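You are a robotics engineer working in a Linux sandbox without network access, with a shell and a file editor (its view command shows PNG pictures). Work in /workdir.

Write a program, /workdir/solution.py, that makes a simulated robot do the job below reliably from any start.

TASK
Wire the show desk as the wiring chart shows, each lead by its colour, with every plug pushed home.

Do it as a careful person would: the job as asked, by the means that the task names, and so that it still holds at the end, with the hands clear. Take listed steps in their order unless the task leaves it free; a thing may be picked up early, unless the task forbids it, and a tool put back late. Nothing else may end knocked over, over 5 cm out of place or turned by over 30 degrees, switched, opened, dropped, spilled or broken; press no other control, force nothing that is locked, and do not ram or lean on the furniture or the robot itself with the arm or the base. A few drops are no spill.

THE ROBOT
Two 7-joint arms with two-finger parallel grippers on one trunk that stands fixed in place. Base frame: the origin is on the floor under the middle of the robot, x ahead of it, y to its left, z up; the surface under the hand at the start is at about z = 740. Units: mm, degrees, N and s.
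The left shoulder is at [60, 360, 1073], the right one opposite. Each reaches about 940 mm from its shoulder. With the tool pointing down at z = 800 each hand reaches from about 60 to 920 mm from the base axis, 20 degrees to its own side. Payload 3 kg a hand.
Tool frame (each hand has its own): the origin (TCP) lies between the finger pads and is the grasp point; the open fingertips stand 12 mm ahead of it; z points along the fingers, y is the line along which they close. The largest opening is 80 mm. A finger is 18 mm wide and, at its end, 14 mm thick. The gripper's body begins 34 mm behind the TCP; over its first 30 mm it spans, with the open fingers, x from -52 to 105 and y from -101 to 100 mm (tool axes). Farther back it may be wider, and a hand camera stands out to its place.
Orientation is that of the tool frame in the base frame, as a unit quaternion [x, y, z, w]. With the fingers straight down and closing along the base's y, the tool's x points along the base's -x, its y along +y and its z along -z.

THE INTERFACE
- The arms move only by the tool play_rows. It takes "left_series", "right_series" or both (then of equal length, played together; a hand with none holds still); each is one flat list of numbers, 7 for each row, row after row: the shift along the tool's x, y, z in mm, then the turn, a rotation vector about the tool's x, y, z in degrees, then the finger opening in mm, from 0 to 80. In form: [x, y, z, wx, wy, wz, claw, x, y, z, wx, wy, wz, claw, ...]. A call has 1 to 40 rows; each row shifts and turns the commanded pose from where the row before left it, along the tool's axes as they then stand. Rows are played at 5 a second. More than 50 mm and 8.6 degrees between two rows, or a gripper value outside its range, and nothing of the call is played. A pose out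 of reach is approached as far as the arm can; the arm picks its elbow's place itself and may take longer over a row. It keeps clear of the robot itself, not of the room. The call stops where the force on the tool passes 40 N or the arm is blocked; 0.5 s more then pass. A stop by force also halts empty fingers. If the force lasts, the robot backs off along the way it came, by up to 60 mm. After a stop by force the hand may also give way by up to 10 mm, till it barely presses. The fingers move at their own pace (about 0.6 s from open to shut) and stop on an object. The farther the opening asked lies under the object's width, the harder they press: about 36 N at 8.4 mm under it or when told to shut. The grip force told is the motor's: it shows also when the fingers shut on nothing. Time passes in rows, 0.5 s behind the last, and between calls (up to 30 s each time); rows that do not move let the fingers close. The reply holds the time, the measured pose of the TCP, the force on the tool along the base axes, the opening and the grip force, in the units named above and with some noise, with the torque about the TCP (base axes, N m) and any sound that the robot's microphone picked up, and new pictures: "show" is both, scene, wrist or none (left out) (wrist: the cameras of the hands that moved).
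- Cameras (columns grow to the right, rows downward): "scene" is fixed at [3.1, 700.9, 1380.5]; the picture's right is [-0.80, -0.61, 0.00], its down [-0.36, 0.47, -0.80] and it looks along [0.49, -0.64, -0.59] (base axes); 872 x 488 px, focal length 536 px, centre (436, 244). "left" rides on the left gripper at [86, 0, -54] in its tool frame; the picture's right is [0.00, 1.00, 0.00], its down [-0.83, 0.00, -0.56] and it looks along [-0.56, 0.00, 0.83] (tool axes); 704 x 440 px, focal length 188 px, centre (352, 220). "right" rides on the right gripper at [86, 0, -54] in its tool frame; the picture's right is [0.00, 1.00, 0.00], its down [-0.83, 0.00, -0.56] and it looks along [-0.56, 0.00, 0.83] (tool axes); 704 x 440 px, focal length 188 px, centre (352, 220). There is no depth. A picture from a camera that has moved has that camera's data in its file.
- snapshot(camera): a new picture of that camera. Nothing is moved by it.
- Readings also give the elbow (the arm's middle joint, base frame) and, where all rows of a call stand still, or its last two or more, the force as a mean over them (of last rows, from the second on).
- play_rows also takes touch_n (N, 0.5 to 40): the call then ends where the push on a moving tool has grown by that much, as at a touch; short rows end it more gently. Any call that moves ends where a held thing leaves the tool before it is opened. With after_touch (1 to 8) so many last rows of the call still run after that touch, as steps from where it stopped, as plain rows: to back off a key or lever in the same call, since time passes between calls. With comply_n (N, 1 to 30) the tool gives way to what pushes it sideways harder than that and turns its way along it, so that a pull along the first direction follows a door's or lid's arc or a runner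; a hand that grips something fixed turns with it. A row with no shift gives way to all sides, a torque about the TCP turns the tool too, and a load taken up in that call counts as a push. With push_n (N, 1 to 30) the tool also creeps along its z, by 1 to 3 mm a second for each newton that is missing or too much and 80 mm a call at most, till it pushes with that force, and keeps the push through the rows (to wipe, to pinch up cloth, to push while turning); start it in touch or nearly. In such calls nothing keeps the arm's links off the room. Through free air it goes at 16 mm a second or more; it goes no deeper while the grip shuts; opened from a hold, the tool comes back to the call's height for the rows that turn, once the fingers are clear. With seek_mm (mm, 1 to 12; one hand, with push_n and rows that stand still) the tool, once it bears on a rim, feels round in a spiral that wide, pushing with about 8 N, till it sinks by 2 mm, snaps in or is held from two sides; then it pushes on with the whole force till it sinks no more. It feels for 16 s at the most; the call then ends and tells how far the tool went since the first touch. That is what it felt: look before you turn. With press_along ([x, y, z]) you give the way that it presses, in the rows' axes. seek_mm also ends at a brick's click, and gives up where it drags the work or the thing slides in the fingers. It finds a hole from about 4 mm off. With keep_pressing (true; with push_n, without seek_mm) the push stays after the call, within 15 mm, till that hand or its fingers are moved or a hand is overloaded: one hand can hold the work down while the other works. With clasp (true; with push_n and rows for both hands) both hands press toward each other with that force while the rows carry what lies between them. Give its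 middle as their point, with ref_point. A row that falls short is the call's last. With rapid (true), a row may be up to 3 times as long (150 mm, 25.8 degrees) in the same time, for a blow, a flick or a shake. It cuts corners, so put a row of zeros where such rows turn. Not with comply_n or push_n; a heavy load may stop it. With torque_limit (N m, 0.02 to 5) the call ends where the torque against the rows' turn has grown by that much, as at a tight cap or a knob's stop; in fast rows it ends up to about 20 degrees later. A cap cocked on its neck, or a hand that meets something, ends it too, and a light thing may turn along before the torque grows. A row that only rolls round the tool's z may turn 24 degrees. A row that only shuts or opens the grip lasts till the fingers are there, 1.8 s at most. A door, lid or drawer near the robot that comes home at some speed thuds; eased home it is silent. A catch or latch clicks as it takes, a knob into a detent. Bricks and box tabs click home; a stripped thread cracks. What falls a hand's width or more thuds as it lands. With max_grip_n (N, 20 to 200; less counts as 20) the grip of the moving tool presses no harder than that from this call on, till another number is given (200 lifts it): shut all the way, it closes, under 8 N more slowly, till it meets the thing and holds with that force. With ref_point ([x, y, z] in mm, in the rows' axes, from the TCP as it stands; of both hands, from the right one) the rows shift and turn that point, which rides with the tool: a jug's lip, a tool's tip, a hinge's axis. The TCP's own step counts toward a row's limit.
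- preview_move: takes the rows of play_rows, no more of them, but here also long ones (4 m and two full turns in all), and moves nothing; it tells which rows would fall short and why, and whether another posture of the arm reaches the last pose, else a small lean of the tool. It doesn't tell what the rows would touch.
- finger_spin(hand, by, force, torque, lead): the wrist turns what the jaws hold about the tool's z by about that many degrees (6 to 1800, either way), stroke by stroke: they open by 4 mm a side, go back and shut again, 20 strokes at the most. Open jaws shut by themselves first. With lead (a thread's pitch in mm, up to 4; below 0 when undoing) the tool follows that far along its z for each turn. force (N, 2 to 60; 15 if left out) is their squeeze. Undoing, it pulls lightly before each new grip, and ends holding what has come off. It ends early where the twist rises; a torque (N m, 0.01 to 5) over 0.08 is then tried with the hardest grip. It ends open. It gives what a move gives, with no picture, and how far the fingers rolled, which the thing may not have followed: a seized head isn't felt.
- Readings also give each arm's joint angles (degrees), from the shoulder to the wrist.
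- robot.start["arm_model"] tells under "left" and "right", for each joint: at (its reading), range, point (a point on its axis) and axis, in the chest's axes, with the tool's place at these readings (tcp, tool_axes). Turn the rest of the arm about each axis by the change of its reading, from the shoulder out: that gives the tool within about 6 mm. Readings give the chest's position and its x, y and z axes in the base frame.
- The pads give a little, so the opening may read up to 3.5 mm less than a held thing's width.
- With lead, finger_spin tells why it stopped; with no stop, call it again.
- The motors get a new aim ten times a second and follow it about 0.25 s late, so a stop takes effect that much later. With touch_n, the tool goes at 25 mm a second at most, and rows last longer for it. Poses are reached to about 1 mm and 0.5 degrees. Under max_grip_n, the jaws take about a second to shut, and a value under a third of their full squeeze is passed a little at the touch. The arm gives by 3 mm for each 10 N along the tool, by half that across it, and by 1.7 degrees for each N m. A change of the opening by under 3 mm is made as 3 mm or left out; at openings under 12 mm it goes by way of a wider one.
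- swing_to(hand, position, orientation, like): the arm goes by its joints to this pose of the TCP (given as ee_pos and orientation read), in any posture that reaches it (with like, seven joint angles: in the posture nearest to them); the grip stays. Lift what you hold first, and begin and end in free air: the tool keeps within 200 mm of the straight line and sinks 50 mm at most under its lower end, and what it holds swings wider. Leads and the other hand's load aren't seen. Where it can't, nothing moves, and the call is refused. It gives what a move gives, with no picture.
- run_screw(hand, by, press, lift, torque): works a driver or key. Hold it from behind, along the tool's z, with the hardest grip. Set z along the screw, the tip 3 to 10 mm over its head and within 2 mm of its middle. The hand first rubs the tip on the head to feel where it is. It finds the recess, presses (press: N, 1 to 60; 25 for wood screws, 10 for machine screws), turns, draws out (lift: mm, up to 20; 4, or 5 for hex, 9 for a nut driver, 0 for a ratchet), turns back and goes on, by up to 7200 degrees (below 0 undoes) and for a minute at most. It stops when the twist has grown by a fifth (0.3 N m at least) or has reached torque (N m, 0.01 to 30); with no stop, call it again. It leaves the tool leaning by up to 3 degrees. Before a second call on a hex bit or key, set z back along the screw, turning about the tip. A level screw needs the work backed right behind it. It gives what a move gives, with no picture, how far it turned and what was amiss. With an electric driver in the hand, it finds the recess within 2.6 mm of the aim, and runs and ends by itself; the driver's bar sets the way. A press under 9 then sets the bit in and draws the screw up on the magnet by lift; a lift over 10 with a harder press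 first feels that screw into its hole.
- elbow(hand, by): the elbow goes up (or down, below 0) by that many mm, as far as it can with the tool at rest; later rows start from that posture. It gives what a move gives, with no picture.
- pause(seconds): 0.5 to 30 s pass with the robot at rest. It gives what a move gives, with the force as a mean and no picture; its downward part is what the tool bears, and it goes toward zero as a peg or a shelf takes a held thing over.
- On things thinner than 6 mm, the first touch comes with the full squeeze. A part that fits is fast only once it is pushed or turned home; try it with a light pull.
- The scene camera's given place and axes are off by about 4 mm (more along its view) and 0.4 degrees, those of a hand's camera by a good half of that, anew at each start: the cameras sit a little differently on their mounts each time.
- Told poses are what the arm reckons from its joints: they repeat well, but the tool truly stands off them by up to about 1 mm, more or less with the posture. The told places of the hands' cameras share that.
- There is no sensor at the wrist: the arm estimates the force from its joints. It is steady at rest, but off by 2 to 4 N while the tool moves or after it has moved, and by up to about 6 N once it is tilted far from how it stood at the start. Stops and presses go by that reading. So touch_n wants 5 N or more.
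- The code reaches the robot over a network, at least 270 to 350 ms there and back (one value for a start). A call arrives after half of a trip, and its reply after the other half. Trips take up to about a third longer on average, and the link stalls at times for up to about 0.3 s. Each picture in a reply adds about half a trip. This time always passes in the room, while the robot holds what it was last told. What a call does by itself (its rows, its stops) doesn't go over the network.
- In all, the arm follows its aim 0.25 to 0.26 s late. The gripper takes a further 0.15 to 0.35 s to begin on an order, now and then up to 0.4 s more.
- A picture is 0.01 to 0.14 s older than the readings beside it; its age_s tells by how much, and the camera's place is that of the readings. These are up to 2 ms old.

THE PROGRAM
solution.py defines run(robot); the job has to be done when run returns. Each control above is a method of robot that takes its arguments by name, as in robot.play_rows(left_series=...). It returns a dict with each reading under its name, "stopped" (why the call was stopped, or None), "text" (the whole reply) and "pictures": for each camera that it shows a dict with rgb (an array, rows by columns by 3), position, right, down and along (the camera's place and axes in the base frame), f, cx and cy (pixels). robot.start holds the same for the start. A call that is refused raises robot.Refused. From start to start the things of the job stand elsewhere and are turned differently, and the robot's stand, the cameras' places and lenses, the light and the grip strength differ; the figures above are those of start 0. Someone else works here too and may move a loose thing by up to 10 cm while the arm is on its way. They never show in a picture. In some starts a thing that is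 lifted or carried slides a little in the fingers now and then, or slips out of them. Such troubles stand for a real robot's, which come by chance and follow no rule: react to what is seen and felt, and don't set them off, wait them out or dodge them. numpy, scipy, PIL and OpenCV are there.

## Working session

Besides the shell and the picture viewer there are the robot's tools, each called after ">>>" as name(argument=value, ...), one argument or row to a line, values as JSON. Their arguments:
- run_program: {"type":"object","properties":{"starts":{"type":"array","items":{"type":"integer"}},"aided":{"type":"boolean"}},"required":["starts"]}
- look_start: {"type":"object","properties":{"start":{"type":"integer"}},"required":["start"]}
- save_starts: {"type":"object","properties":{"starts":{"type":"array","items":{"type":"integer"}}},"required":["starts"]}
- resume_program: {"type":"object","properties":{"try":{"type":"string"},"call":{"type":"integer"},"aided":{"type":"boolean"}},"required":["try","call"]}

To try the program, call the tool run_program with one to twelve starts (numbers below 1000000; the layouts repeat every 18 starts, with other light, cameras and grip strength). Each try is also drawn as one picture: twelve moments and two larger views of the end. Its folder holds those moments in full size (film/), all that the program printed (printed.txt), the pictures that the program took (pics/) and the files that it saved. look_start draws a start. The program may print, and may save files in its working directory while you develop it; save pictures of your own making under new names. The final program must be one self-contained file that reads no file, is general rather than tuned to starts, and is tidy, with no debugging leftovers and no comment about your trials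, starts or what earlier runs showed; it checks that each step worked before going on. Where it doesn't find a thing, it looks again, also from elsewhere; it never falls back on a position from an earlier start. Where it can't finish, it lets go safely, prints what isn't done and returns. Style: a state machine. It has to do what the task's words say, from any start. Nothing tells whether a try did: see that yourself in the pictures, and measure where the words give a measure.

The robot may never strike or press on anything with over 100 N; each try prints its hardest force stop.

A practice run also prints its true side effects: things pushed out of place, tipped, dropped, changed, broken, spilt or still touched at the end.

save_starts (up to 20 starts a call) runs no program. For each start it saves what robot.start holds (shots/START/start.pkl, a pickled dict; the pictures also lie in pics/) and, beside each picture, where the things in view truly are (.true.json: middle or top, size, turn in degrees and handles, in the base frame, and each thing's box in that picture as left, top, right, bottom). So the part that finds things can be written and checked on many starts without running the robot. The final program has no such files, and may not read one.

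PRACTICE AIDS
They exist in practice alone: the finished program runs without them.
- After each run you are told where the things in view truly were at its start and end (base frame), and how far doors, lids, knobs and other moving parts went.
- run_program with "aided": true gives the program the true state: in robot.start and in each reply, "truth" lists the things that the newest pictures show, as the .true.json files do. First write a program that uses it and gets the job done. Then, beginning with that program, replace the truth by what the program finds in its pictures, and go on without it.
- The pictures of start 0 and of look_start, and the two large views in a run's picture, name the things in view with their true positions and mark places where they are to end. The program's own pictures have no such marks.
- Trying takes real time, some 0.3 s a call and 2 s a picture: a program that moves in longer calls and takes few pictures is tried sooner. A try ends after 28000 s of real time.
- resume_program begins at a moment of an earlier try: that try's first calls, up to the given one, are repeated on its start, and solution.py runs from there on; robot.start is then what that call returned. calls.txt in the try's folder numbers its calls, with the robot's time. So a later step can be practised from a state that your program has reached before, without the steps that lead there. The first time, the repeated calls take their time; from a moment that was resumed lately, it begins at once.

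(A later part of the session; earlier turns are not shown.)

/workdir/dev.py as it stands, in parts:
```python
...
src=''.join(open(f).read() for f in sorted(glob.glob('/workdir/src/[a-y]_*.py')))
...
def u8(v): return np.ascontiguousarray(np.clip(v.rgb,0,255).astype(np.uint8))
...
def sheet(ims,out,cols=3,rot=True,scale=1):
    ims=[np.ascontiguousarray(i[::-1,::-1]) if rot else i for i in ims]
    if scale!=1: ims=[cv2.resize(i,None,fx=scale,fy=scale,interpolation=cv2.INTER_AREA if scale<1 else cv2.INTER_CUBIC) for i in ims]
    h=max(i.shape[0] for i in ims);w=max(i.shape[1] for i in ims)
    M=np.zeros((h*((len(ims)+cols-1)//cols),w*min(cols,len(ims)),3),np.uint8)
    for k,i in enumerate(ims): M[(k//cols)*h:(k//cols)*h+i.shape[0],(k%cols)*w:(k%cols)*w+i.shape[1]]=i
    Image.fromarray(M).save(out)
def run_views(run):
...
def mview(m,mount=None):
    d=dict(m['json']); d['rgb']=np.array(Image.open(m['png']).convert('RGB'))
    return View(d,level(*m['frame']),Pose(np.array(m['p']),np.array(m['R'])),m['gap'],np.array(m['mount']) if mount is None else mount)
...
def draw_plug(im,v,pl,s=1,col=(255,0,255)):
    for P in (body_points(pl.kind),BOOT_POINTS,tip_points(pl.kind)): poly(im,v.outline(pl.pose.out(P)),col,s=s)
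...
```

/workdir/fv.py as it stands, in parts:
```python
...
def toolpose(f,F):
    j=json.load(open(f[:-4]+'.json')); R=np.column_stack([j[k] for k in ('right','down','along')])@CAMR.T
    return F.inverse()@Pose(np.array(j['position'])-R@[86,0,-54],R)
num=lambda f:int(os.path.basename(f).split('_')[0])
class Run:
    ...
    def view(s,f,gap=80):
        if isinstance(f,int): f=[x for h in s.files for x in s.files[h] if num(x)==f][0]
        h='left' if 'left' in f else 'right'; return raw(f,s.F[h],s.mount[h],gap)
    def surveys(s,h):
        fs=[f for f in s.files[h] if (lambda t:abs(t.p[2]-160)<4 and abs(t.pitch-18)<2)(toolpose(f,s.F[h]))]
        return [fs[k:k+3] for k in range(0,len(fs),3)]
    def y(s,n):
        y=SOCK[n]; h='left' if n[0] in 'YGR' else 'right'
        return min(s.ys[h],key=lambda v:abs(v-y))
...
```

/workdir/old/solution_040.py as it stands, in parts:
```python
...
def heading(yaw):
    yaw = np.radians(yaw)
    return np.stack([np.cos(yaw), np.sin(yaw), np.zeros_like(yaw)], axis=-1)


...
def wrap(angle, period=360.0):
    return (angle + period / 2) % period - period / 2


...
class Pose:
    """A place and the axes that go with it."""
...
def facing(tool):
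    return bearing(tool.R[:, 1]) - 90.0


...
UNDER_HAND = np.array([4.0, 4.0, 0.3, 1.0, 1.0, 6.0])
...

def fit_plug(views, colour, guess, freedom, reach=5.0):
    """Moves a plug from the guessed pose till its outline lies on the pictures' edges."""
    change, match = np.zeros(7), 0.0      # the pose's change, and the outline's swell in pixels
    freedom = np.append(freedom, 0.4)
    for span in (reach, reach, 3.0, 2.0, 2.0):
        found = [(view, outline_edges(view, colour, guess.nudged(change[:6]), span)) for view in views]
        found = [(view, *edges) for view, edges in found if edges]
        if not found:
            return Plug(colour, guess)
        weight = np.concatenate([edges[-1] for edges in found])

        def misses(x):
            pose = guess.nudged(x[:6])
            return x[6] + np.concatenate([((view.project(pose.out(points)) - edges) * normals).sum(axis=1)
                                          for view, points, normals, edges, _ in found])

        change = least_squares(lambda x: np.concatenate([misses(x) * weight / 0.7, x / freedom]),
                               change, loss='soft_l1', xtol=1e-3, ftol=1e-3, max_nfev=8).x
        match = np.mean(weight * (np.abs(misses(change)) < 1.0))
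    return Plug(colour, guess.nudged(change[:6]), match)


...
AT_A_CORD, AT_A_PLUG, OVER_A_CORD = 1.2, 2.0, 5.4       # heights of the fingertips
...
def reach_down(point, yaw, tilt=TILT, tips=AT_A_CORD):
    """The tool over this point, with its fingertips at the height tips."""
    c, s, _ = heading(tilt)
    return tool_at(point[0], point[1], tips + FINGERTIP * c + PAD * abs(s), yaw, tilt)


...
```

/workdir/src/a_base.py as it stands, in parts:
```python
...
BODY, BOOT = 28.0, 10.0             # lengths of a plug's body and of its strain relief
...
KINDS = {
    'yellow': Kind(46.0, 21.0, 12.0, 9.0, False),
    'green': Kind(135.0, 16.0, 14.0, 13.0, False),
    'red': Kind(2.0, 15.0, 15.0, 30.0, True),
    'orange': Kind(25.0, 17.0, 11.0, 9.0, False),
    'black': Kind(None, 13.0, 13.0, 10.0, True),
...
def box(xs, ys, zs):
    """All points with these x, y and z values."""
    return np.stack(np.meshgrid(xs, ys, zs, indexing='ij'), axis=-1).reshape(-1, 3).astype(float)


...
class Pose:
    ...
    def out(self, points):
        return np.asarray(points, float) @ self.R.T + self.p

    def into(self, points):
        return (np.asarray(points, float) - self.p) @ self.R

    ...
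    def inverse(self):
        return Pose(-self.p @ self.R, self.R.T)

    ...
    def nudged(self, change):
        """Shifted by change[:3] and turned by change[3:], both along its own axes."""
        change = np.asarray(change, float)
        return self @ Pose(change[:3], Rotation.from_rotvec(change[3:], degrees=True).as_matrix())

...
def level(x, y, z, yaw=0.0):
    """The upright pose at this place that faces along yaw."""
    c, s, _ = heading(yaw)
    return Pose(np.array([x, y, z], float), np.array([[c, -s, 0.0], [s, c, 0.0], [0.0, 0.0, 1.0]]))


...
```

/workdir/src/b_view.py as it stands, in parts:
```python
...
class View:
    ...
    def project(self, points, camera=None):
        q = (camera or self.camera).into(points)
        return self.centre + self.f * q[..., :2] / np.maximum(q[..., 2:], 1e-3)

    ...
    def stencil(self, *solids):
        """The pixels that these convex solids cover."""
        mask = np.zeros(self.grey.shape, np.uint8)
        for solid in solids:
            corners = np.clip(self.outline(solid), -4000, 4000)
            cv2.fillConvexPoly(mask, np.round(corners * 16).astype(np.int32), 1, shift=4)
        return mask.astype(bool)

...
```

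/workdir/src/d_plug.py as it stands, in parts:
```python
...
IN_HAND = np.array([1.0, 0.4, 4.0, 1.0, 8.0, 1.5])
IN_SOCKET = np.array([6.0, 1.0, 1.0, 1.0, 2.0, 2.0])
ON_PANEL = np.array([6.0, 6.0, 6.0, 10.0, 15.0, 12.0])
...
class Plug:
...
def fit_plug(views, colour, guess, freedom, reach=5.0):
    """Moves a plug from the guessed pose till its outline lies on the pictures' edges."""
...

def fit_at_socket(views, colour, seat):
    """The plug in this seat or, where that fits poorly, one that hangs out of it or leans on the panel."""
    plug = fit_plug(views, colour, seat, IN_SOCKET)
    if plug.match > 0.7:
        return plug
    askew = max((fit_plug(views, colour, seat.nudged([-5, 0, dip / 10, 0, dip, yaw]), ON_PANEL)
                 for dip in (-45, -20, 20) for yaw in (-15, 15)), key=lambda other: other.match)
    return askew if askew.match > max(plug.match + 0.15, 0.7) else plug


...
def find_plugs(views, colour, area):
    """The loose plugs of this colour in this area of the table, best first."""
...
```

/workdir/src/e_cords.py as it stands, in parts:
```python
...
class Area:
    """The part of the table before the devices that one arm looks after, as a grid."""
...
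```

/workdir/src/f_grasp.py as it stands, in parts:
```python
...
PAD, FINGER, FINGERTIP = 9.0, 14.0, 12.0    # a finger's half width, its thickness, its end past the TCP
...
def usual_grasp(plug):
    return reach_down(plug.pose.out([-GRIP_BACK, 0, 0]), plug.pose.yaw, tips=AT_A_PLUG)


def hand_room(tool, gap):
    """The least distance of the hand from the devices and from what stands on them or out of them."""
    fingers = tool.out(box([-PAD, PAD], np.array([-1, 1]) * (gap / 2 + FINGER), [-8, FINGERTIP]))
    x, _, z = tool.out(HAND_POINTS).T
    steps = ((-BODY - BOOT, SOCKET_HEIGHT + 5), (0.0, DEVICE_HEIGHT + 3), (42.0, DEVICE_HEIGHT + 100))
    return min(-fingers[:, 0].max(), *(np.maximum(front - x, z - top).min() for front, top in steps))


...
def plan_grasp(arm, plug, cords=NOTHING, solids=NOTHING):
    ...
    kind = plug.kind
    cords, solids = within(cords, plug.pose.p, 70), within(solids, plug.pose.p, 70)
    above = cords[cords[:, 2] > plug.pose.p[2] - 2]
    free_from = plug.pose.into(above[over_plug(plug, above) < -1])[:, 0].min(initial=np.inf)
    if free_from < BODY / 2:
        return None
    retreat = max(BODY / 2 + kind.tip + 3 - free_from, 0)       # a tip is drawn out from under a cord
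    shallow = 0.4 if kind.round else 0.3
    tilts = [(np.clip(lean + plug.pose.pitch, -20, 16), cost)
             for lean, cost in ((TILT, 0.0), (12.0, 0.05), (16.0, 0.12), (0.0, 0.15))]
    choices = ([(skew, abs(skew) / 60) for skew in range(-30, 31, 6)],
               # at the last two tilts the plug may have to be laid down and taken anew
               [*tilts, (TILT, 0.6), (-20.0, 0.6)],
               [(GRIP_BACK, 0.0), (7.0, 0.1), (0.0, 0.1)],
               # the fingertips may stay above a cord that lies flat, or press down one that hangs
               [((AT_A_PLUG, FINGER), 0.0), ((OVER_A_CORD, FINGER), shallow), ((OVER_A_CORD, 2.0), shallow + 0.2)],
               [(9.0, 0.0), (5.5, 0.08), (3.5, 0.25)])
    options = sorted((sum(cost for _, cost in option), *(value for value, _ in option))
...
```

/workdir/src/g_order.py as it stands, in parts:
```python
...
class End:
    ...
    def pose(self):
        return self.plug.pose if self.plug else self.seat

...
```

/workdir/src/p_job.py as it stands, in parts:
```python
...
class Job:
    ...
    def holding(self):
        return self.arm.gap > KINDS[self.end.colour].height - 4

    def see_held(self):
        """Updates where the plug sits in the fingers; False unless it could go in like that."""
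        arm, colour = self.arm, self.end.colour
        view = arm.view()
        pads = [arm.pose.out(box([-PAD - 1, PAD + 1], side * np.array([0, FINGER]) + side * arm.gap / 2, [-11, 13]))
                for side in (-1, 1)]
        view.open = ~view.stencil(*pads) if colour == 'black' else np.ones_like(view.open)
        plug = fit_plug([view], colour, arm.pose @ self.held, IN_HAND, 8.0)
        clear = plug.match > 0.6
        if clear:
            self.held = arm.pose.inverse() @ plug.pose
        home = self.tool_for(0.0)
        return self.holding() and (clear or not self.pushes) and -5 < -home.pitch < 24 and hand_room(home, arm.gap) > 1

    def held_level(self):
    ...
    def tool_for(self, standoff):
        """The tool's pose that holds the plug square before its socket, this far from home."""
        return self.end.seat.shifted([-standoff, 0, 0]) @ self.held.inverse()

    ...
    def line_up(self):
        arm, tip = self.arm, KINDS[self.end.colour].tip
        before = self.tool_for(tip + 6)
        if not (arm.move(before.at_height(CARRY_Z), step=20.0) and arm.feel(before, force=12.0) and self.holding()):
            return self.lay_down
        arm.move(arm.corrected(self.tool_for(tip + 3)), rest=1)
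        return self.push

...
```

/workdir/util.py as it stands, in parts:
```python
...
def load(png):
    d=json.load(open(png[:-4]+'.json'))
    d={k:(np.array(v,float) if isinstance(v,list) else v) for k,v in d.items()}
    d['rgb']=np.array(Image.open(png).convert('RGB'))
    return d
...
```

```bash
cd /workdir && python3 - <<'EOF'
from fv import *
M=run_views('052_start60007'); ims=[]
def crop(v,p,w=110,h=80,s=2):
    c=v.project(np.array(p,float)).astype(int); x0,y0=np.clip(c-[w,h],0,[704-2*w,440-2*h])
    return cv2.resize(u8(v)[y0:y0+2*h,x0:x0+2*w],None,fx=s,fy=s,interpolation=cv2.INTER_CUBIC)
V=[mview(M[k]) for k in (8,9,10)]
for p in find_plugs(V,'green',Area(1)): print(p.pose.p,p.pose.pitch,p.pose.yaw,p.match)
ims=[crop(mview(M[k]),[-195,310,12]) for k in (8,9,10)]+[crop(mview(M[12]),M[12]['p'])]
r=Run('051_start60007'); fs=[f for f in r.surveys('left') if num(f[0])<205][-1]; V=[r.view(f) for f in fs]
for p in find_plugs(V,'green',Area(1)): print(p.pose.p,p.pose.pitch,p.pose.yaw,p.match)
ims+=[crop(v,[-175,340,8]) for v in V]; v=r.view(209); ims.append(crop(v,v.tool.p))
sheet(ims,'v/a.png',cols=4)
EOF
```

```text
[-187.8  329.5   16.3] 22.362754054336754 45.592528092078766 0.88130456
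[-154.   350.1    7.8] -1.3621368153198337 -6.506492407688622 0.97716594
```

View /workdir/v/a.png

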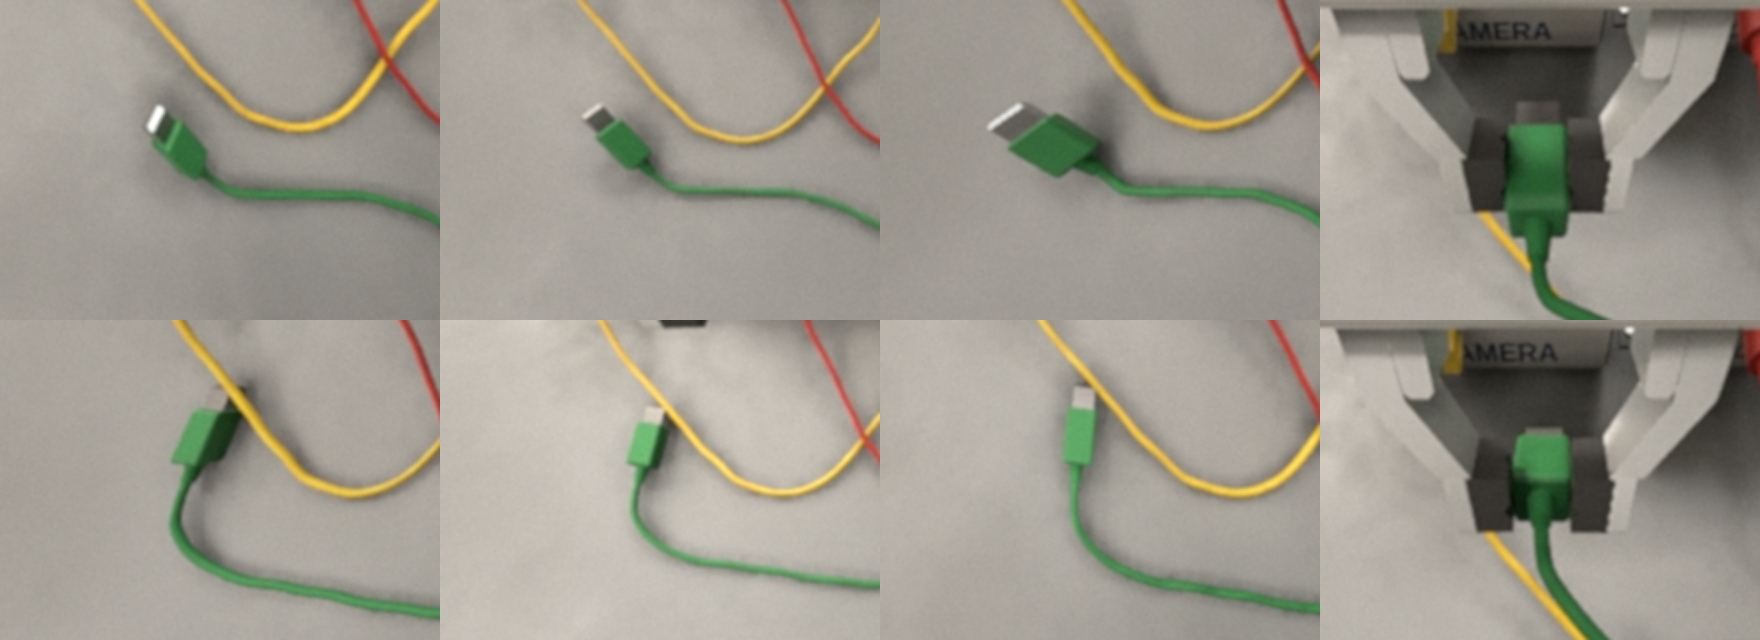

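```bash
cd /workdir && cat > t_held.py <<'EOF'
from fv import *
def held_view(r,f,colour):
    gap=KINDS[colour].width-1; v=r.view(f,gap)
    pads=[v.tool.out(box([-PAD - 1, PAD + 1], side * np.array([0, FINGER]) + side * gap / 2, [-11, 13])) for side in (-1, 1)]
    v.open=~v.stencil(*pads) if colour=='black' else np.ones_like(v.open); return v
if __name__=='__main__':
  for name in ('051_start60007','051_start60010','051_start60014'):
    r=Run(name)
    for f in r.files['left']:
        t=toolpose(f,r.F['left'])
        if abs(t.pitch-25)<2 and min(abs(t.p[1]-r.y(n)) for n in ('Gd','Gm'))<8:
            v=held_view(r,f,'green'); pl=Plug('green',level(0,0,7)); held=usual_grasp(pl).inverse()@pl.pose
            for dip in ((0,-15,15) if num(f)==209 else (0,)):
                p=fit_plug([v],'green',v.tool@held.nudged([0,0,0,0,dip,0]),IN_HAND,8.0); d=(v.tool@held).inverse()@p.pose
                print(name,num(f),dip,d.p,Rotation.from_matrix(d.R).as_rotvec(degrees=True),'%.2f'%p.match)
EOF
python3 t_held.py; cat > solution.py <<'EOF'
def run(robot):
    print([l for l in robot.start['text'].split('\n') if not l.startswith(('right','chest','left_joint','left_elbow'))])
    robot.snapshot(camera='left')
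    for k in range(1):
        r=robot.play_rows(left_series=[0.0]*70,push_n=30,seek_mm=4,press_along=__import__('scipy.spatial.transform').spatial.transform.Rotation.from_quat(robot.start['left_orientation']).as_matrix()[0].tolist(),show='wrist')
        print([l for l in r['text'].split('\n') if not l.startswith(('right','chest','left_joint','left_elbow'))])
EOF
```

```text
051_start60007 187 0 [ 1.4 -0.8 -4.9] [-0.4 -3.6  0.6] 0.97
051_start60007 209 0 [ 0.8 -0.8  2.6] [  0.1 -27.4  -1.2] 0.69
051_start60007 209 -15 [ 0.5 -0.8  2.7] [  0.2 -28.   -1.3] 0.68
051_start60007 209 15 [ 2.6 -0.9  6.7] [ 0.4  3.5 -0.4] 0.95
051_start60010 214 0 [ 0.9 -1.3 -0.1] [-0.5  1.8  0.5] 0.96
051_start60010 239 0 [ 0.6 -1.3  0.3] [0.1 0.9 0.2] 1.00
051_start60014 179 0 [ 0.5 -0.6  0. ] [ 0.4  0.8 -0.2] 0.94
051_start60014 203 0 [ 0.8 -0.6 -0.4] [-0.3  1.6 -0.4] 0.93
```

>>> resume_program(
  try="051_start60007",
  call=175,
)

```text
start 60007: the program ran to its end; ended at 392 s after 2 calls; force stops 0; side effects: sd green lead a is still touched; picture: runs/053_start60007/film.png
truly, at the start (base frame, mm): yellow lead middle [374.0, 105.0, 744.0]; yellow plug middle [503.0, 102.0, 746.0], turned -109.0 degrees; yellow plug middle [485.0, 43.0, 746.0], turned -103.0 degrees; green lead middle [356.0, 136.0, 745.0]; green plug middle [441.0, 231.0, 747.0], turned -57.0 degrees; green plug middle [479.0, 186.0, 747.0], turned -56.0 degrees; red lead middle [383.0, -40.0, 743.0]; red plug middle [513.0, -28.0, 747.0], turned -98.0 degrees; red plug middle [505.0, -88.0, 747.0], turned -98.0 degrees; orange lead middle [401.0, -348.0, 744.0]; orange plug middle [506.0, -276.0, 745.0], turned -68.0 degrees; orange plug middle [529.0, -331.0, 745.0], turned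 -68.0 degrees; black lead middle [400.0, -137.0, 743.0]; black plug middle [527.0, -156.0, 746.0], turned -112.0 degrees; black plug middle [505.0, -212.0, 746.0], turned -112.0 degrees; blue lead middle [313.0, -361.0, 743.0]
truly, at the end (base frame, mm): yellow lead middle [475.0, 120.0, 754.0]; yellow plug middle [580.0, 247.0, 772.0], turned -90.0 degrees; yellow plug middle [580.0, -10.0, 772.0], turned -90.0 degrees; green lead middle [486.0, 77.0, 751.0]; green plug middle [586.0, 201.0, 777.0], turned -90.0 degrees; green plug middle [582.0, -48.0, 772.0], turned -90.0 degrees; red lead middle [473.0, 14.0, 755.0]; red plug middle [591.0, 110.0, 772.0], turned -90.0 degrees; red plug middle [591.0, -86.0, 772.0], turned -90.0 degrees; orange lead middle [401.0, -348.0, 744.0]; orange plug middle [506.0, -276.0, 745.0], turned -68.0 degrees; orange plug middle [529.0, -331.0, 745.0], turned -68.0 degrees; black lead middle [400.0, -137.0, 743.0]; black plug middle [527.0, -156.0, 746.0], turned -112.0 degrees; black plug middle [505.0, -212.0, 746.0], turned -112.0 degrees; blue lead middle [313.0, -361.0, 743.0]
['time_s: 384.0', 'left_ee_pos: [557.9, 201.0, 771.5]', 'left_orientation: [-0.004, 0.994, -0.002, 0.107]', 'left_force: [-7.3, -1.4, 1.3]', 'left_torque: [0.09, -0.37, 0.01]', 'left_finger_gap: 15.2', 'left_finger_force: 35.3', "left joints allow a turn about the tool's z of: [280.0, -150.0]"]
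['time_s: 392.1', 'left_ee_pos: [574.1, 200.9, 769.8]', 'left_orientation: [0.004, 0.992, -0.005, 0.126]', 'left_force: [-3.8, -0.7, 1.1]', 'left_mean force: [-13.64, -1.01, -0.77]', 'left_torque: [0.26, -0.18, 0.0]', 'left_finger_gap: 15.5', 'left_finger_force: 34.7', "left joints allow a turn about the tool's z of: [280.0, -150.0]", 'the left tool went since the first touch: [15.9, -0.2, -1.6]', 'stopped in row 10 (left hand): it sank and bears again, or is held from two sides; the commanded pose is now the measured one']
```

```bash
cd /workdir && ls runs/053_start60007/pics; python3 - <<'EOF'
from t_held import *
r=Run('051_start60007'); q=Run('051_start60010'); ims=[]
pl=Plug('green',level(0,0,7)); held=usual_grasp(pl).inverse()@pl.pose
def crop(v,plugs=(),w=55,h=50,s=4):
    c=v.project(v.tool.p).astype(int); x0,y0=c-[w,h]
    im=cv2.resize(u8(v),None,fx=s,fy=s,interpolation=cv2.INTER_CUBIC)
    for p,col in zip(plugs,((255,0,255),(0,255,255))): draw_plug(im,v,p,s,col)
    return im[y0*s:(y0+2*h)*s,x0*s:(x0+2*w)*s]
v=held_view(r,209,'green'); ims.append(crop(v))
for dip in (0,15): ims.append(crop(v,[fit_plug([v],'green',v.tool@held.nudged([0,0,0,0,dip,0]),IN_HAND,8.0)]))
for dip in (30,45,60):
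    p=fit_plug([v],'green',v.tool@held.nudged([0,0,0,0,dip,0]),IN_HAND,8.0); d=(v.tool@held).inverse()@p.pose
    print(dip,d.p,Rotation.from_matrix(d.R).as_rotvec(degrees=True),'%.2f'%p.match)
ims.append(crop(held_view(q,239,'green')))
ims.append(crop(held_view(r,187,'green')))
for f in sorted(glob.glob('runs/053_start60007/pics/*left.png'))[-2:]: ims.append(crop(held_view(r,f,'green')))
sheet(ims,'v/a.png',cols=4)
EOF
```

```text
215_left.json
215_left.png
216_left.json
216_left.png
30 [ 4.2 -0.9  6.1] [ 0.5  4.  -0.4] 0.97
45 [ 5.8 -0.8  2.9] [ 0.1 46.6  0.1] 0.90
60 [ 9.9 -0.8  5.3] [ 0.4 11.7 -0.3] 0.79
```

View /workdir/v/a.png

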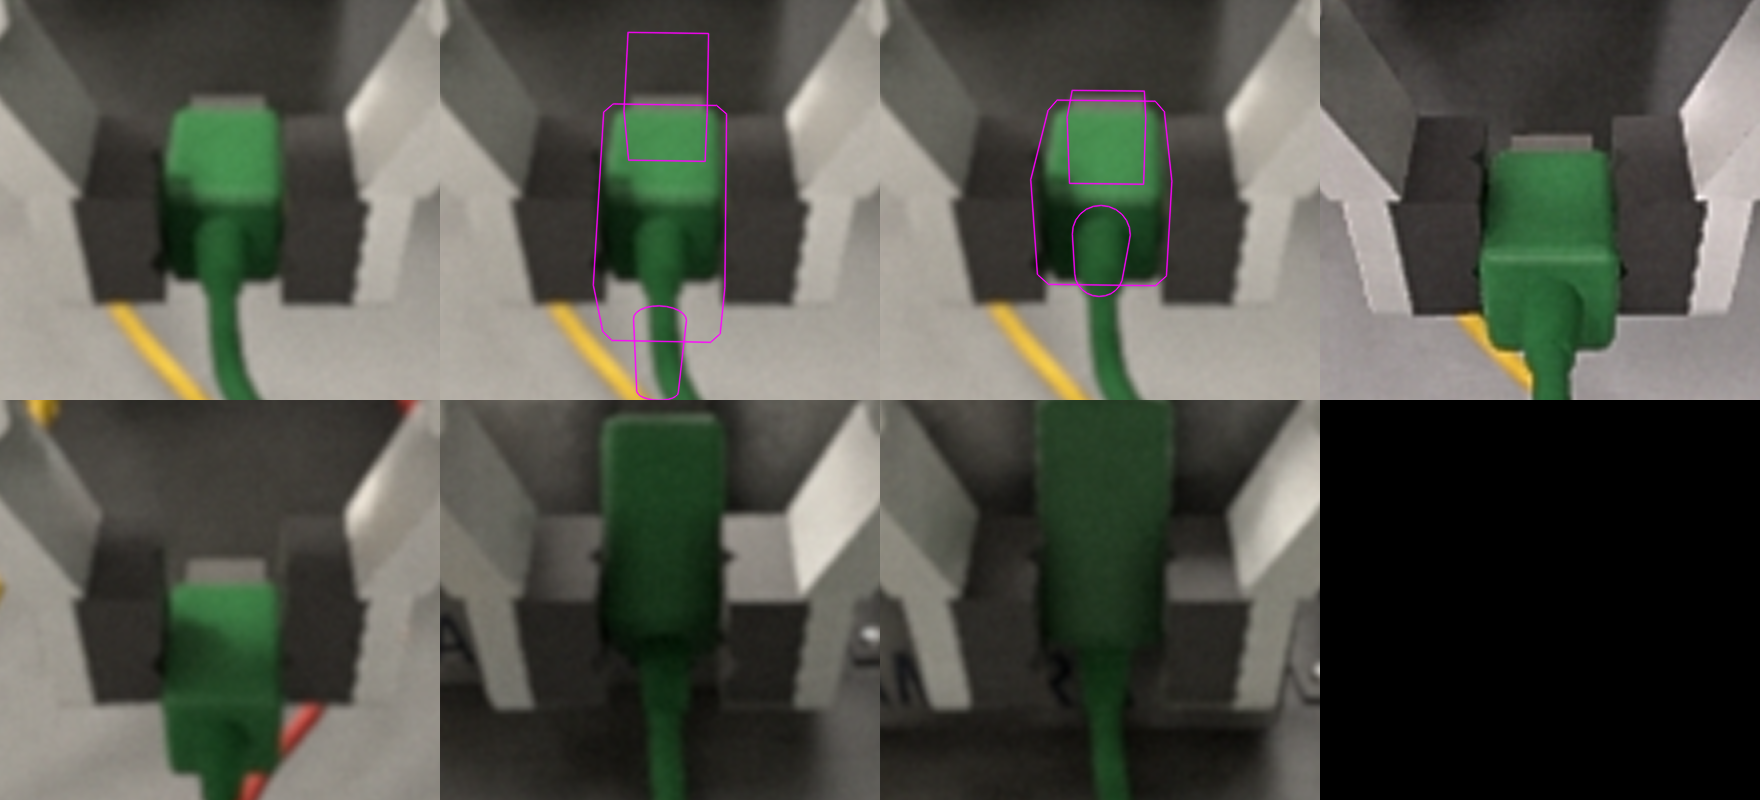

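```bash
cd /workdir && cp old/solution_040.py solution.py; grep -h -B3 "push tcp.*4[789]\.[0-9]\] yaw" runs/032_start111/log.txt runs/032_start133/log.txt | grep "fit hand"; cat > mk_held.py <<'EOF'
from t_held import *
D=[]
for d in sorted(glob.glob('runs/040_*')+glob.glob('runs/051_*')):
    name=os.path.basename(d)
    if '30000' in name: continue
    r=Run(name)
    for h in r.files:
        fs=r.files[h]
        for k,f in enumerate(fs):
            t=toolpose(f,r.F[h])
            if abs(t.pitch-25)<2 and abs(t.p[2]-80)<5:
                n=min((n for n in SOCK if (n[0] in 'YGR')==(h=='left')),key=lambda n:abs(t.p[1]-r.y(n))); c=CN[n[0]]
                hv=r.view(fs[k-1],KINDS[c].width+9)
                best=None
                for back in (0,3,7):
                  for sk in (0,-15,15):
                    g=level(*hv.tool.p[:2],KINDS[c].height/2,facing(hv.tool)+sk).nudged([back,0,0,0,0,0])
                    p=fit_plug([hv],c,g,UNDER_HAND)
                    if best is None or p.match>best.match+.02: best=p
                tool=reach_down(hv.tool.p,facing(hv.tool),round((-hv.tool.pitch+1.2)/4)*4,AT_A_PLUG)
                ahead=(best.pose.p-tool.p)@heading(best.pose.yaw)
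                held=tool.inverse()@level(*tool.p[:2],KINDS[c].height/2,facing(tool)).nudged([ahead,0,0,0,0,0])
                D.append((name,f,n,held.p,held.R,ahead,wrap(best.pose.yaw-facing(tool)),best.match))
pickle.dump(D,open('v/held.pkl','wb')); print(len(D))
EOF
python3 mk_held.py; cat > t_held2.py <<'EOF'
import dev
from t_held import *
fs=src[src.index('def fit_plug'):src.index('def fit_at_socket')].replace("    return Plug(colour, guess.nudged(change[:6]), match)","    return change,match")
ns=dict(dev.__dict__); exec(fs,ns); fit=ns['fit_plug']
D=pickle.load(open('v/held.pkl','rb')); R={}; S={}
for name,f,n,p,Rm,ahead,skew,m in D:
    r=R.setdefault(name,None) or Run(name); R[name]=r; c=CN[n[0]]
    v=held_view(r,f,c); g=v.tool@Pose(p,Rm)
    a,ma=fit([v],c,g,IN_HAND,8.0)
    W=np.array([8,.4,6,1,6,1.5])
    b,mb=fit([v],c,g,W,8.0)
    if mb<.85:
      for dx in (-7,7):
        b2,mb2=fit([v],c,g.nudged([dx,0,0,0,0,0]),W,8.0); b2[0]+=dx
        if mb2>mb+.03: b,mb=b2,mb2
    moved=abs(a[2])>2.2 or abs(a[4])>6 or abs(a[0])>2
    if moved or abs(b[0])>6: print(name[9:],num(f),n,'ah %.0f sk %.0f'%(ahead,skew),a[[0,2,4,6]],'%.2f'%ma,b[[0,2,4,6]],'%.2f'%mb)
    if not moved: S.setdefault(c,[]).append([*a[[0,2,4,6]],ma*10,*b[[0,2,4,6]]])
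for c,x in S.items(): print(c,len(x),np.mean(x,0),np.std(x,0))
EOF
python3 t_held2.py
```

```text
     fit hand [0.1 0.2 0.8] [ 0.   3.5 -0.1] m 0.86 v 63
279
10009 248 Od ah 3 sk 1 [ 0.5 -3.3 -6.1 -0. ] 1.00 [ 2.9 -4.4 -6.5  0.4] 1.00
10009 271 Om ah -0 sk 25 [  6.3  -8.5 -21.3  -1.4] 0.95 [ 15.6 -14.6 -67.6  -0.2] 1.00
10009 296 Om ah 6 sk -29 [ 1.   1.7  1.3 -1. ] 1.00 [ 8.  -1.5  0.7 -0. ] 1.00
2001 280 Om ah 3 sk 1 [ 0.1 -2.3 -1.4  0.1] 0.97 [ 0.5 -2.5 -1.4  0.2] 0.97
2001 324 Bm ah 2 sk 1 [  2.2  -5.6 -10.5  -0.3] 0.98 [  4.9  -7.2 -11.    0.3] 1.00
20013 265 Yd ah 4 sk -0 [ 0.6 -3.5  0.4 -0.2] 0.99 [ 2.  -4.3  0.3  0.1] 0.99
20013 330 Km ah 0 sk 12 [ 0.  -4.  -4.7 -0.1] 0.57 [-1.  -4.1  2.4 -0.1] 0.98
20013 351 Bm ah 3 sk -0 [ 0.4 -2.2  0.4 -0.2] 0.99 [ 1.3 -2.7  0.4  0. ] 0.99
3010 338 Yd ah 8 sk -17 [ 0.9 -2.8 -1.2 -0.8] 0.97 [ 4.6 -4.8 -1.4 -0.1] 1.00
3010 198 Om ah 2 sk 0 [ 0.3 -4.4 -2.1 -0.5] 1.00 [ 2.9 -5.7 -2.5 -0.1] 1.00
4002 234 Om ah 2 sk 0 [ 0.8 -4.6 -0.8 -0.5] 0.98 [ 3.5 -6.1 -1.4  0. ] 0.97
4002 318 Km ah 3 sk 13 [-0.  -3.8  3.2 -0.1] 0.83 [ 1.7 -4.8  2.1 -0.1] 0.83
5012 145 Om ah 3 sk -1 [ 0.4 -4.   0.4 -0.2] 0.99 [ 2.6 -5.3 -0.1  0.1] 0.99
6004 264 Od ah 0 sk 1 [-0.  -5.7 -0.5  0. ] 1.00 [ 0.1 -5.8 -0.5  0. ] 1.00
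8015 417 Ym ah 4 sk 0 [ 0.2 -4.   0.5  0.1] 1.00 [ 0.9 -4.4  0.5  0.3] 1.00
8015 447 Km ah 3 sk 0 [-0.  -2.9  5.5 -0.1] 0.66 [ 3.6 -4.3 -0.6 -0. ] 0.88
60001 167 Ym ah 3 sk -2 [ 0.2 -3.6  0.4 -0.1] 1.00 [ 1.  -3.9  0.4  0.1] 0.99
60001 324 Kd ah 4 sk -1 [ 0.1 -5.2  0.4 -0.4] 1.00 [ 2.8 -6.8 -1.  -0.2] 1.00
60003 377 Od ah 4 sk -1 [ 0.4 -4.6  1.8 -0.1] 0.99 [ 2.2 -5.3  1.8  0.2] 0.99
60004 343 Ym ah 8 sk 1 [ 0.4 -3.1 -1.1 -0.3] 0.99 [ 1.8 -3.9 -1.2  0. ] 0.99
60004 263 Om ah 3 sk 12 [ 0.8 -4.1 -0.8 -0.5] 0.95 [ 4.7 -6.5 -1.6  0.1] 0.97
60004 286 Od ah 7 sk 1 [ 1.4  3.   0.2 -1.2] 1.00 [11.7 -1.5 -1.   0.2] 1.00
60004 295 Od ah -7 sk -12 [  4.6   4.2 -49.5  -1.5] 0.40 [ 16.6  -0.6 -69.5   0. ] 0.61
60004 313 Od ah 8 sk 2 [ -0.1  -1.  -15.    0.7] 1.00 [ -1.2  -0.5 -14.6   0.5] 1.00
60005 347 Ym ah 2 sk 3 [ 0.2 -3.9  0.9  0.2] 0.96 [ 1.  -4.3  0.9  0.3] 0.96
60005 236 Om ah 7 sk 0 [ 0.5 -4.4 -1.2 -0.2] 0.95 [ 3.4 -6.  -1.9  0.2] 0.95
60006 223 Ym ah 5 sk -0 [ 0.2 -3.1 -0.2 -0. ] 0.99 [ 0.7 -3.3 -0.2  0.1] 0.97
60006 439 Bm ah 3 sk 0 [ 0.6 -4.4 -1.1 -0.2] 1.00 [ 2.4 -5.3 -1.1  0.1] 1.00
60007 187 Gm ah 4 sk 0 [ 1.2 -5.4 -3.9 -0.7] 0.97 [ 6.6 -8.5 -6.   0.2] 1.00
60007 209 Gd ah 4 sk 0 [ 1.1  6.7  3.1 -1.6] 0.94 [14.6  0.7  1.9  0. ] 0.97
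60007 375 Bm ah 5 sk -0 [ 0.1 -5.4  1.6  0. ] 0.97 [ 0.7 -5.8  1.6  0.1] 0.98
60010 333 Od ah 2 sk -0 [ 0.4 -4.7 -1.7 -0.3] 0.98 [ 2.1 -5.7 -2.1  0. ] 0.98
60010 355 Bm ah 3 sk 1 [ 0.2 -2.4 -0.2 -0.2] 0.93 [ 0.9 -2.7 -0.3 -0.1] 0.91
60011 248 Ym ah 4 sk -0 [ 0.2 -4.7 -5.4  0.1] 1.00 [ 1.  -5.2 -5.5  0.3] 1.00
60011 464 Yd ah 3 sk 1 [ 1.  -3.7 -3.3 -0.3] 1.00 [ 3.3 -5.  -3.5  0.2] 1.00
60011 316 Bm ah 2 sk -1 [ 0.1 -2.4  1.4  0. ] 1.00 [ 0.4 -2.6  1.4  0.1] 1.00
60016 340 Yd ah 9 sk -18 [ 0.3 -4.5 -1.5 -0.1] 0.99 [ 1.5 -5.1 -1.6  0.1] 0.99
60016 199 Om ah 3 sk 0 [ 0.8 -4.6 -1.1 -0.3] 0.97 [ 3.8 -6.2 -1.5  0.2] 1.00
60017 403 Ym ah 5 sk -1 [ 0.4 -2.9 -0.1 -0.1] 1.00 [ 1.5 -3.5 -0.2  0.1] 1.00
green 44 [ 0.6 -0.4  0.2 -0.1  9.7  2.8 -1.5 -0.4  0.2] [0.2 0.6 1.5 0.1 0.3 0.9 0.6 1.6 0.1]
yellow 35 [ 0.  -0.1 -0.   0.1  9.4  0.1 -0.1 -0.   0.1] [0.2 0.5 1.5 0.1 0.3 0.7 0.5 1.5 0.1]
red 46 [-0.2 -0.   0.8 -0.1  9.6 -1.   0.4  1.1 -0.2] [0.2 0.5 1.3 0.1 0.3 1.2 0.7 1.3 0.2]
blue 40 [ 0.3 -1.2 -0.2 -0.1  9.6  1.2 -1.7 -0.2  0.1] [0.2 0.4 1.3 0.1 0.2 0.6 0.4 1.3 0.1]
black 42 [ 0.  -1.1  1.4 -0.1  8.8  1.1 -1.8  0.5 -0.1] [0.  0.6 1.3 0.  1.3 1.  0.8 0.9 0. ]
orange 34 [ 0.2 -0.9  0.1 -0.1  9.7  1.1 -1.4 -0.   0.1] [0.2 0.7 1.6 0.2 0.3 1.4 0.5 1.5 0.1]
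```

```bash
cd /workdir && python3 - <<'EOF'
def sub(p,old,new):
    s=open(p).read(); assert s.count(old)==1,(p,old); open(p,'w').write(s.replace(old,new))
sub('src/d_plug.py',"IN_SOCKET = np.array(","SLIDING = np.array([8.0, 0.4, 6.0, 1.0, 6.0, 1.5])\nIN_SOCKET = np.array(")
sub('src/d_plug.py','''def fit_at_socket(''','''def fit_in_hand(view, colour, guess):
    """The held plug.  A slide along its length shows only in its size, so a small one is taken for none."""
    slid = fit_plug([view], colour, guess, SLIDING, 8.0)
    if slid.match < 0.85:
        slid = max(slid, *(fit_plug([view], colour, guess.nudged([x, 0, 0, 0, 0, 0]), SLIDING, 8.0) for x in (-7, 7)),
                   key=lambda plug: plug.match)
    x, _, z = guess.into(slid.pose.p) if slid.match > 0.7 else np.zeros(3)
    return fit_plug([view], colour, guess.nudged([x - np.clip(x, -3.5, 3.5), 0, z, 0, 0, 0]), IN_HAND, 6.0)


def fit_at_socket(''')
sub('src/p_job.py',"        plug = fit_plug([view], colour, arm.pose @ self.held, IN_HAND, 8.0)\n","        plug = fit_in_hand(view, colour, arm.pose @ self.held)\n")
sub('src/p_job.py','''        return self.holding() and (clear or not self.pushes) and -5 < -home.pitch < 24 and hand_room(home, arm.gap) > 1
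''','''        firm = self.holding() and np.linalg.norm(self.held.p) < BODY / 2 + 1
        return firm and (clear or not self.pushes) and -5 < -home.pitch < 24 and hand_room(home, arm.gap) > 1
''')
sub('src/p_job.py',"before = self.tool_for(tip + 6)","before = self.tool_for(tip + 9)")
sub('src/f_grasp.py','''    tilts = [(np.clip(lean + plug.pose.pitch, -20, 16), cost)
''','''    steepest = np.clip(plug.pose.pitch + 4, 16, 26)             # the camera comes down as the hand leans
    tilts = [(np.clip(lean + plug.pose.pitch, -20, steepest), cost)
''')
sub('src/p_job.py',"np.linalg.norm(self.held.p) < BODY / 2 + 1","abs(self.held.inverse().p[0]) < BODY / 2 - 1")
EOF
cat > t_held3.py <<'EOF'
from t_held import *
D=pickle.load(open('v/held.pkl','rb')); R={}; S={}
for name,f,n,p,Rm,ahead,skew,m in D:
    r=R.get(name) or Run(name); R[name]=r; c=CN[n[0]]
    v=held_view(r,f,c); g=v.tool@Pose(p,Rm)
    a=fit_plug([v],c,g,IN_HAND,8.0); b=fit_in_hand(v,c,g)
    T=[14+KINDS[c].tip,0,0]; d=g.into(b.pose.out(T))-g.into(a.pose.out(T)); dp=b.pose.pitch-a.pose.pitch
    if np.abs(d).max()>1.5 or b.match<.75: print(name[9:],num(f),n,g.into(b.pose.p),'pitch %.0f'%(b.pose.pitch-g.pitch),'tip diff',d,'%.1f  %.2f -> %.2f'%(dp,a.match,b.match),'grip %.0f'%(b.pose.into(v.tool.p)[0]))
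    else: S.setdefault(c,[]).append([*d,dp,a.match*10,b.match*10])
for c,x in S.items(): print(c,len(x),np.mean(x,0),np.std(x,0))
EOF
python3 t_held3.py
```

```text
10009 271 Om [ 14.5   0.5 -13.9] pitch 28 tip diff [ 7.   0.1 -2.8] 7.2  0.95 -> 0.95 grip -2
10009 296 Om [ 5.1  0.5 -0.2] pitch -1 tip diff [ 4.1 -0.1 -1.8] 0.3  1.00 -> 1.00 grip -12
2001 256 Km [ 0.7 -0.  -1.8] pitch -4 tip diff [ 0.6 -0.9 -1.3] -1.2  0.65 -> 0.58 grip -3
20013 330 Km [ 0.1  0.2 -4.7] pitch -2 tip diff [ 0.2 -0.2 -3.4] -6.4  0.57 -> 0.98 grip -1
5012 70 Km [0.  0.1 0.2] pitch -2 tip diff [-0.  0.  0.] -0.0  0.71 -> 0.71 grip -2
6004 150 Km [ 0.1  0.5 -0.5] pitch -1 tip diff [ 0.  -0.2 -0.2] -0.3  0.71 -> 0.68 grip -2
8015 447 Km [ 0.2  0.2 -2.4] pitch -2 tip diff [0.4 1.2 1.9] 3.2  0.66 -> 0.84 grip -4
60004 286 Od [ 8.8  1.  -0.2] pitch 1 tip diff [ 7.4  0.  -2.9] 0.8  1.00 -> 1.00 grip -16
60004 295 Od [1.7 0.6 3.8] pitch 12 tip diff [  4.7   0.1 -13.2] -37.7  0.40 -> 0.37 grip 7
60006 353 Km [ 1.9  0.1 -1.5] pitch -3 tip diff [ 1.9 -0.1 -0.5] 1.6  0.69 -> 0.69 grip -5
60007 187 Gm [ 4.  -0.7 -7. ] pitch 5 tip diff [ 2.7  0.1 -1.1] 1.1  0.97 -> 1.00 grip -7
60007 209 Gd [11.6 -0.8  2.1] pitch -2 tip diff [10.5  0.2 -4.3] 0.7  0.94 -> 0.99 grip -16
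60008 389 Km [ 0.  -0.2  0.7] pitch 0 tip diff [-0.  0.  0.] 0.0  0.48 -> 0.48 grip -2
60011 120 Km [-0.  -0.2 -3.7] pitch -9 tip diff [-0.3 -1.1 -5.1] -8.3  0.77 -> 0.50 grip -6
60014 374 Km [ 0.1 -0.  -0.7] pitch -2 tip diff [ 0.1 -0.  -0. ] 0.0  0.67 -> 0.67 grip -3
green 44 [ 0.1 -0.  -0.   0.   9.7  9.7] [0.2 0.  0.1 0.  0.3 0.3]
yellow 46 [ 0.  -0.  -0.   0.   9.5  9.5] [0.2 0.  0.1 0.  0.4 0.4]
red 46 [-0.  -0.   0.  -0.   9.6  9.6] [0.1 0.  0.  0.  0.3 0.3]
blue 46 [ 0.1  0.  -0.   0.   9.6  9.6] [0.1 0.  0.1 0.  0.2 0.2]
black 37 [ 0.1  0.  -0.   0.1  9.2  9.3] [0.  0.1 0.1 0.1 0.8 0.7]
orange 45 [ 0.1  0.  -0.   0.   9.8  9.8] [0.2 0.  0.1 0.  0.3 0.3]
```

```bash
cd /workdir && ls && wc -l src/*.py && cat build.sh && grep -n "def fit_in_hand" -A32 src/d_plug.py
```

```text
__pycache__
build.sh
cm.py
dbg_job.py
dbg_log.py
dev.py
endpics.py
exp_elbow.py
exp_fin.py
exp_one.py
exp_open.py
exp_roll.py
exp_shed.py
exp_skew.py
exp_tip.py
exp_tip2.py
exp_tip3.py
fv.py
kin.py
lay.py
layouts.pkl
lg.sh
lg2.sh
lib0.py
mk_held.py
mk_resume.py
mk_resume2.py
mont.py
old
ord.sh
picks.py
pics
runs
shots
solution.py
src
start0
summ.sh
sv.py
t1.py
t10.py
t11.py
t12.py
t2.py
t3.py
t4.py
t5.py
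t6.py
t7.py
t8.py
t9.py
t_alarm.py
t_bias.py
t_blk.py
t_cases.py
t_cross.py
t_drag.py
t_elb.py
t_end.py
t_gd.py
t_gd2.py
t_held.py
t_held2.py
t_held3.py
t_hook.py
t_lay.py
t_lean.py
t_legs.py
t_legs2.py
t_legs3.py
t_m.py
t_plan.py
t_reg.py
t_row.py
t_row2.py
t_row3.py
t_row4.py
t_seat.py
t_seat2.py
t_seq.py
t_swing.py
t_tl.py
t_tr.py
t_tugs.py
t_tugs2.py
t_tugs3.py
util.py
v
  135 src/a_base.py
  123 src/b_view.py
  142 src/c_desk.py
  186 src/d_plug.py
  171 src/e_cords.py
  190 src/f_grasp.py
  159 src/g_order.py
  139 src/m_arm.py
  381 src/p_job.py
 1626 total
#!/bin/bash
cd /workdir
cat src/[a-y]_*.py > solution.py
if [ "$1" != final ]; then cat dbg_log.py dbg_job.py $2 >> solution.py; fi
python3 -m py_compile solution.py && wc -l solution.py
120:def fit_in_hand(view, colour, guess):
121-    """The held plug.  A slide along its length shows only in its size, so a small one is taken for none."""
122-    slid = fit_plug([view], colour, guess, SLIDING, 8.0)
123-    if slid.match < 0.85:
124-        slid = max(slid, *(fit_plug([view], colour, guess.nudged([x, 0, 0, 0, 0, 0]), SLIDING, 8.0) for x in (-7, 7)),
125-                   key=lambda plug: plug.match)
126-    x, _, z = guess.into(slid.pose.p) if slid.match > 0.7 else np.zeros(3)
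127-    return fit_plug([view], colour, guess.nudged([x - np.clip(x, -3.5, 3.5), 0, z, 0, 0, 0]), IN_HAND, 6.0)
128-
129-
130-def fit_at_socket(views, colour, seat):
131-    """The plug in this seat or, where that fits poorly, one that hangs out of it or leans on the panel."""
132-    plug = fit_plug(views, colour, seat, IN_SOCKET)
133-    if plug.match > 0.7:
134-        return plug
135-    askew = max((fit_plug(views, colour, seat.nudged([-5, 0, dip / 10, 0, dip, yaw]), ON_PANEL)
136-                 for dip in (-45, -20, 20) for yaw in (-15, 15)), key=lambda other: other.match)
137-    return askew if askew.match > max(plug.match + 0.15, 0.7) else plug
138-
139-
140-def body_share(views, plug):
141-    """How much of the plug's body shows its colour."""
142-    inside = box(np.linspace(-11, 11, 7), np.linspace(-1, 1, 3) * (plug.kind.width / 2 - 3), [0])
143-    return colour_share(views, plug.colour, plug.pose.out(inside), 0.5).mean()
144-
145-
146-def tail_share(views, plug):
147-    """How well the pictures show a cord of the plug's colour behind it and none ahead of it."""
148-    steps = np.arange(3.0, 28.0, 2.0)
149-    bends = np.arange(-4, 5)[:, None] * 2.0 * (np.clip(steps - BOOT, 0, None) / 18) ** 1.5
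150-    line = np.stack(np.broadcast_arrays(BODY / 2 + steps, bends, -steps / 12), axis=-1)
151-    behind, ahead = (colour_share(views, plug.colour, plug.pose.out(line * [way, 1, 1]), 0.5).mean(axis=1).max()
152-                     for way in (-1, 1))
```

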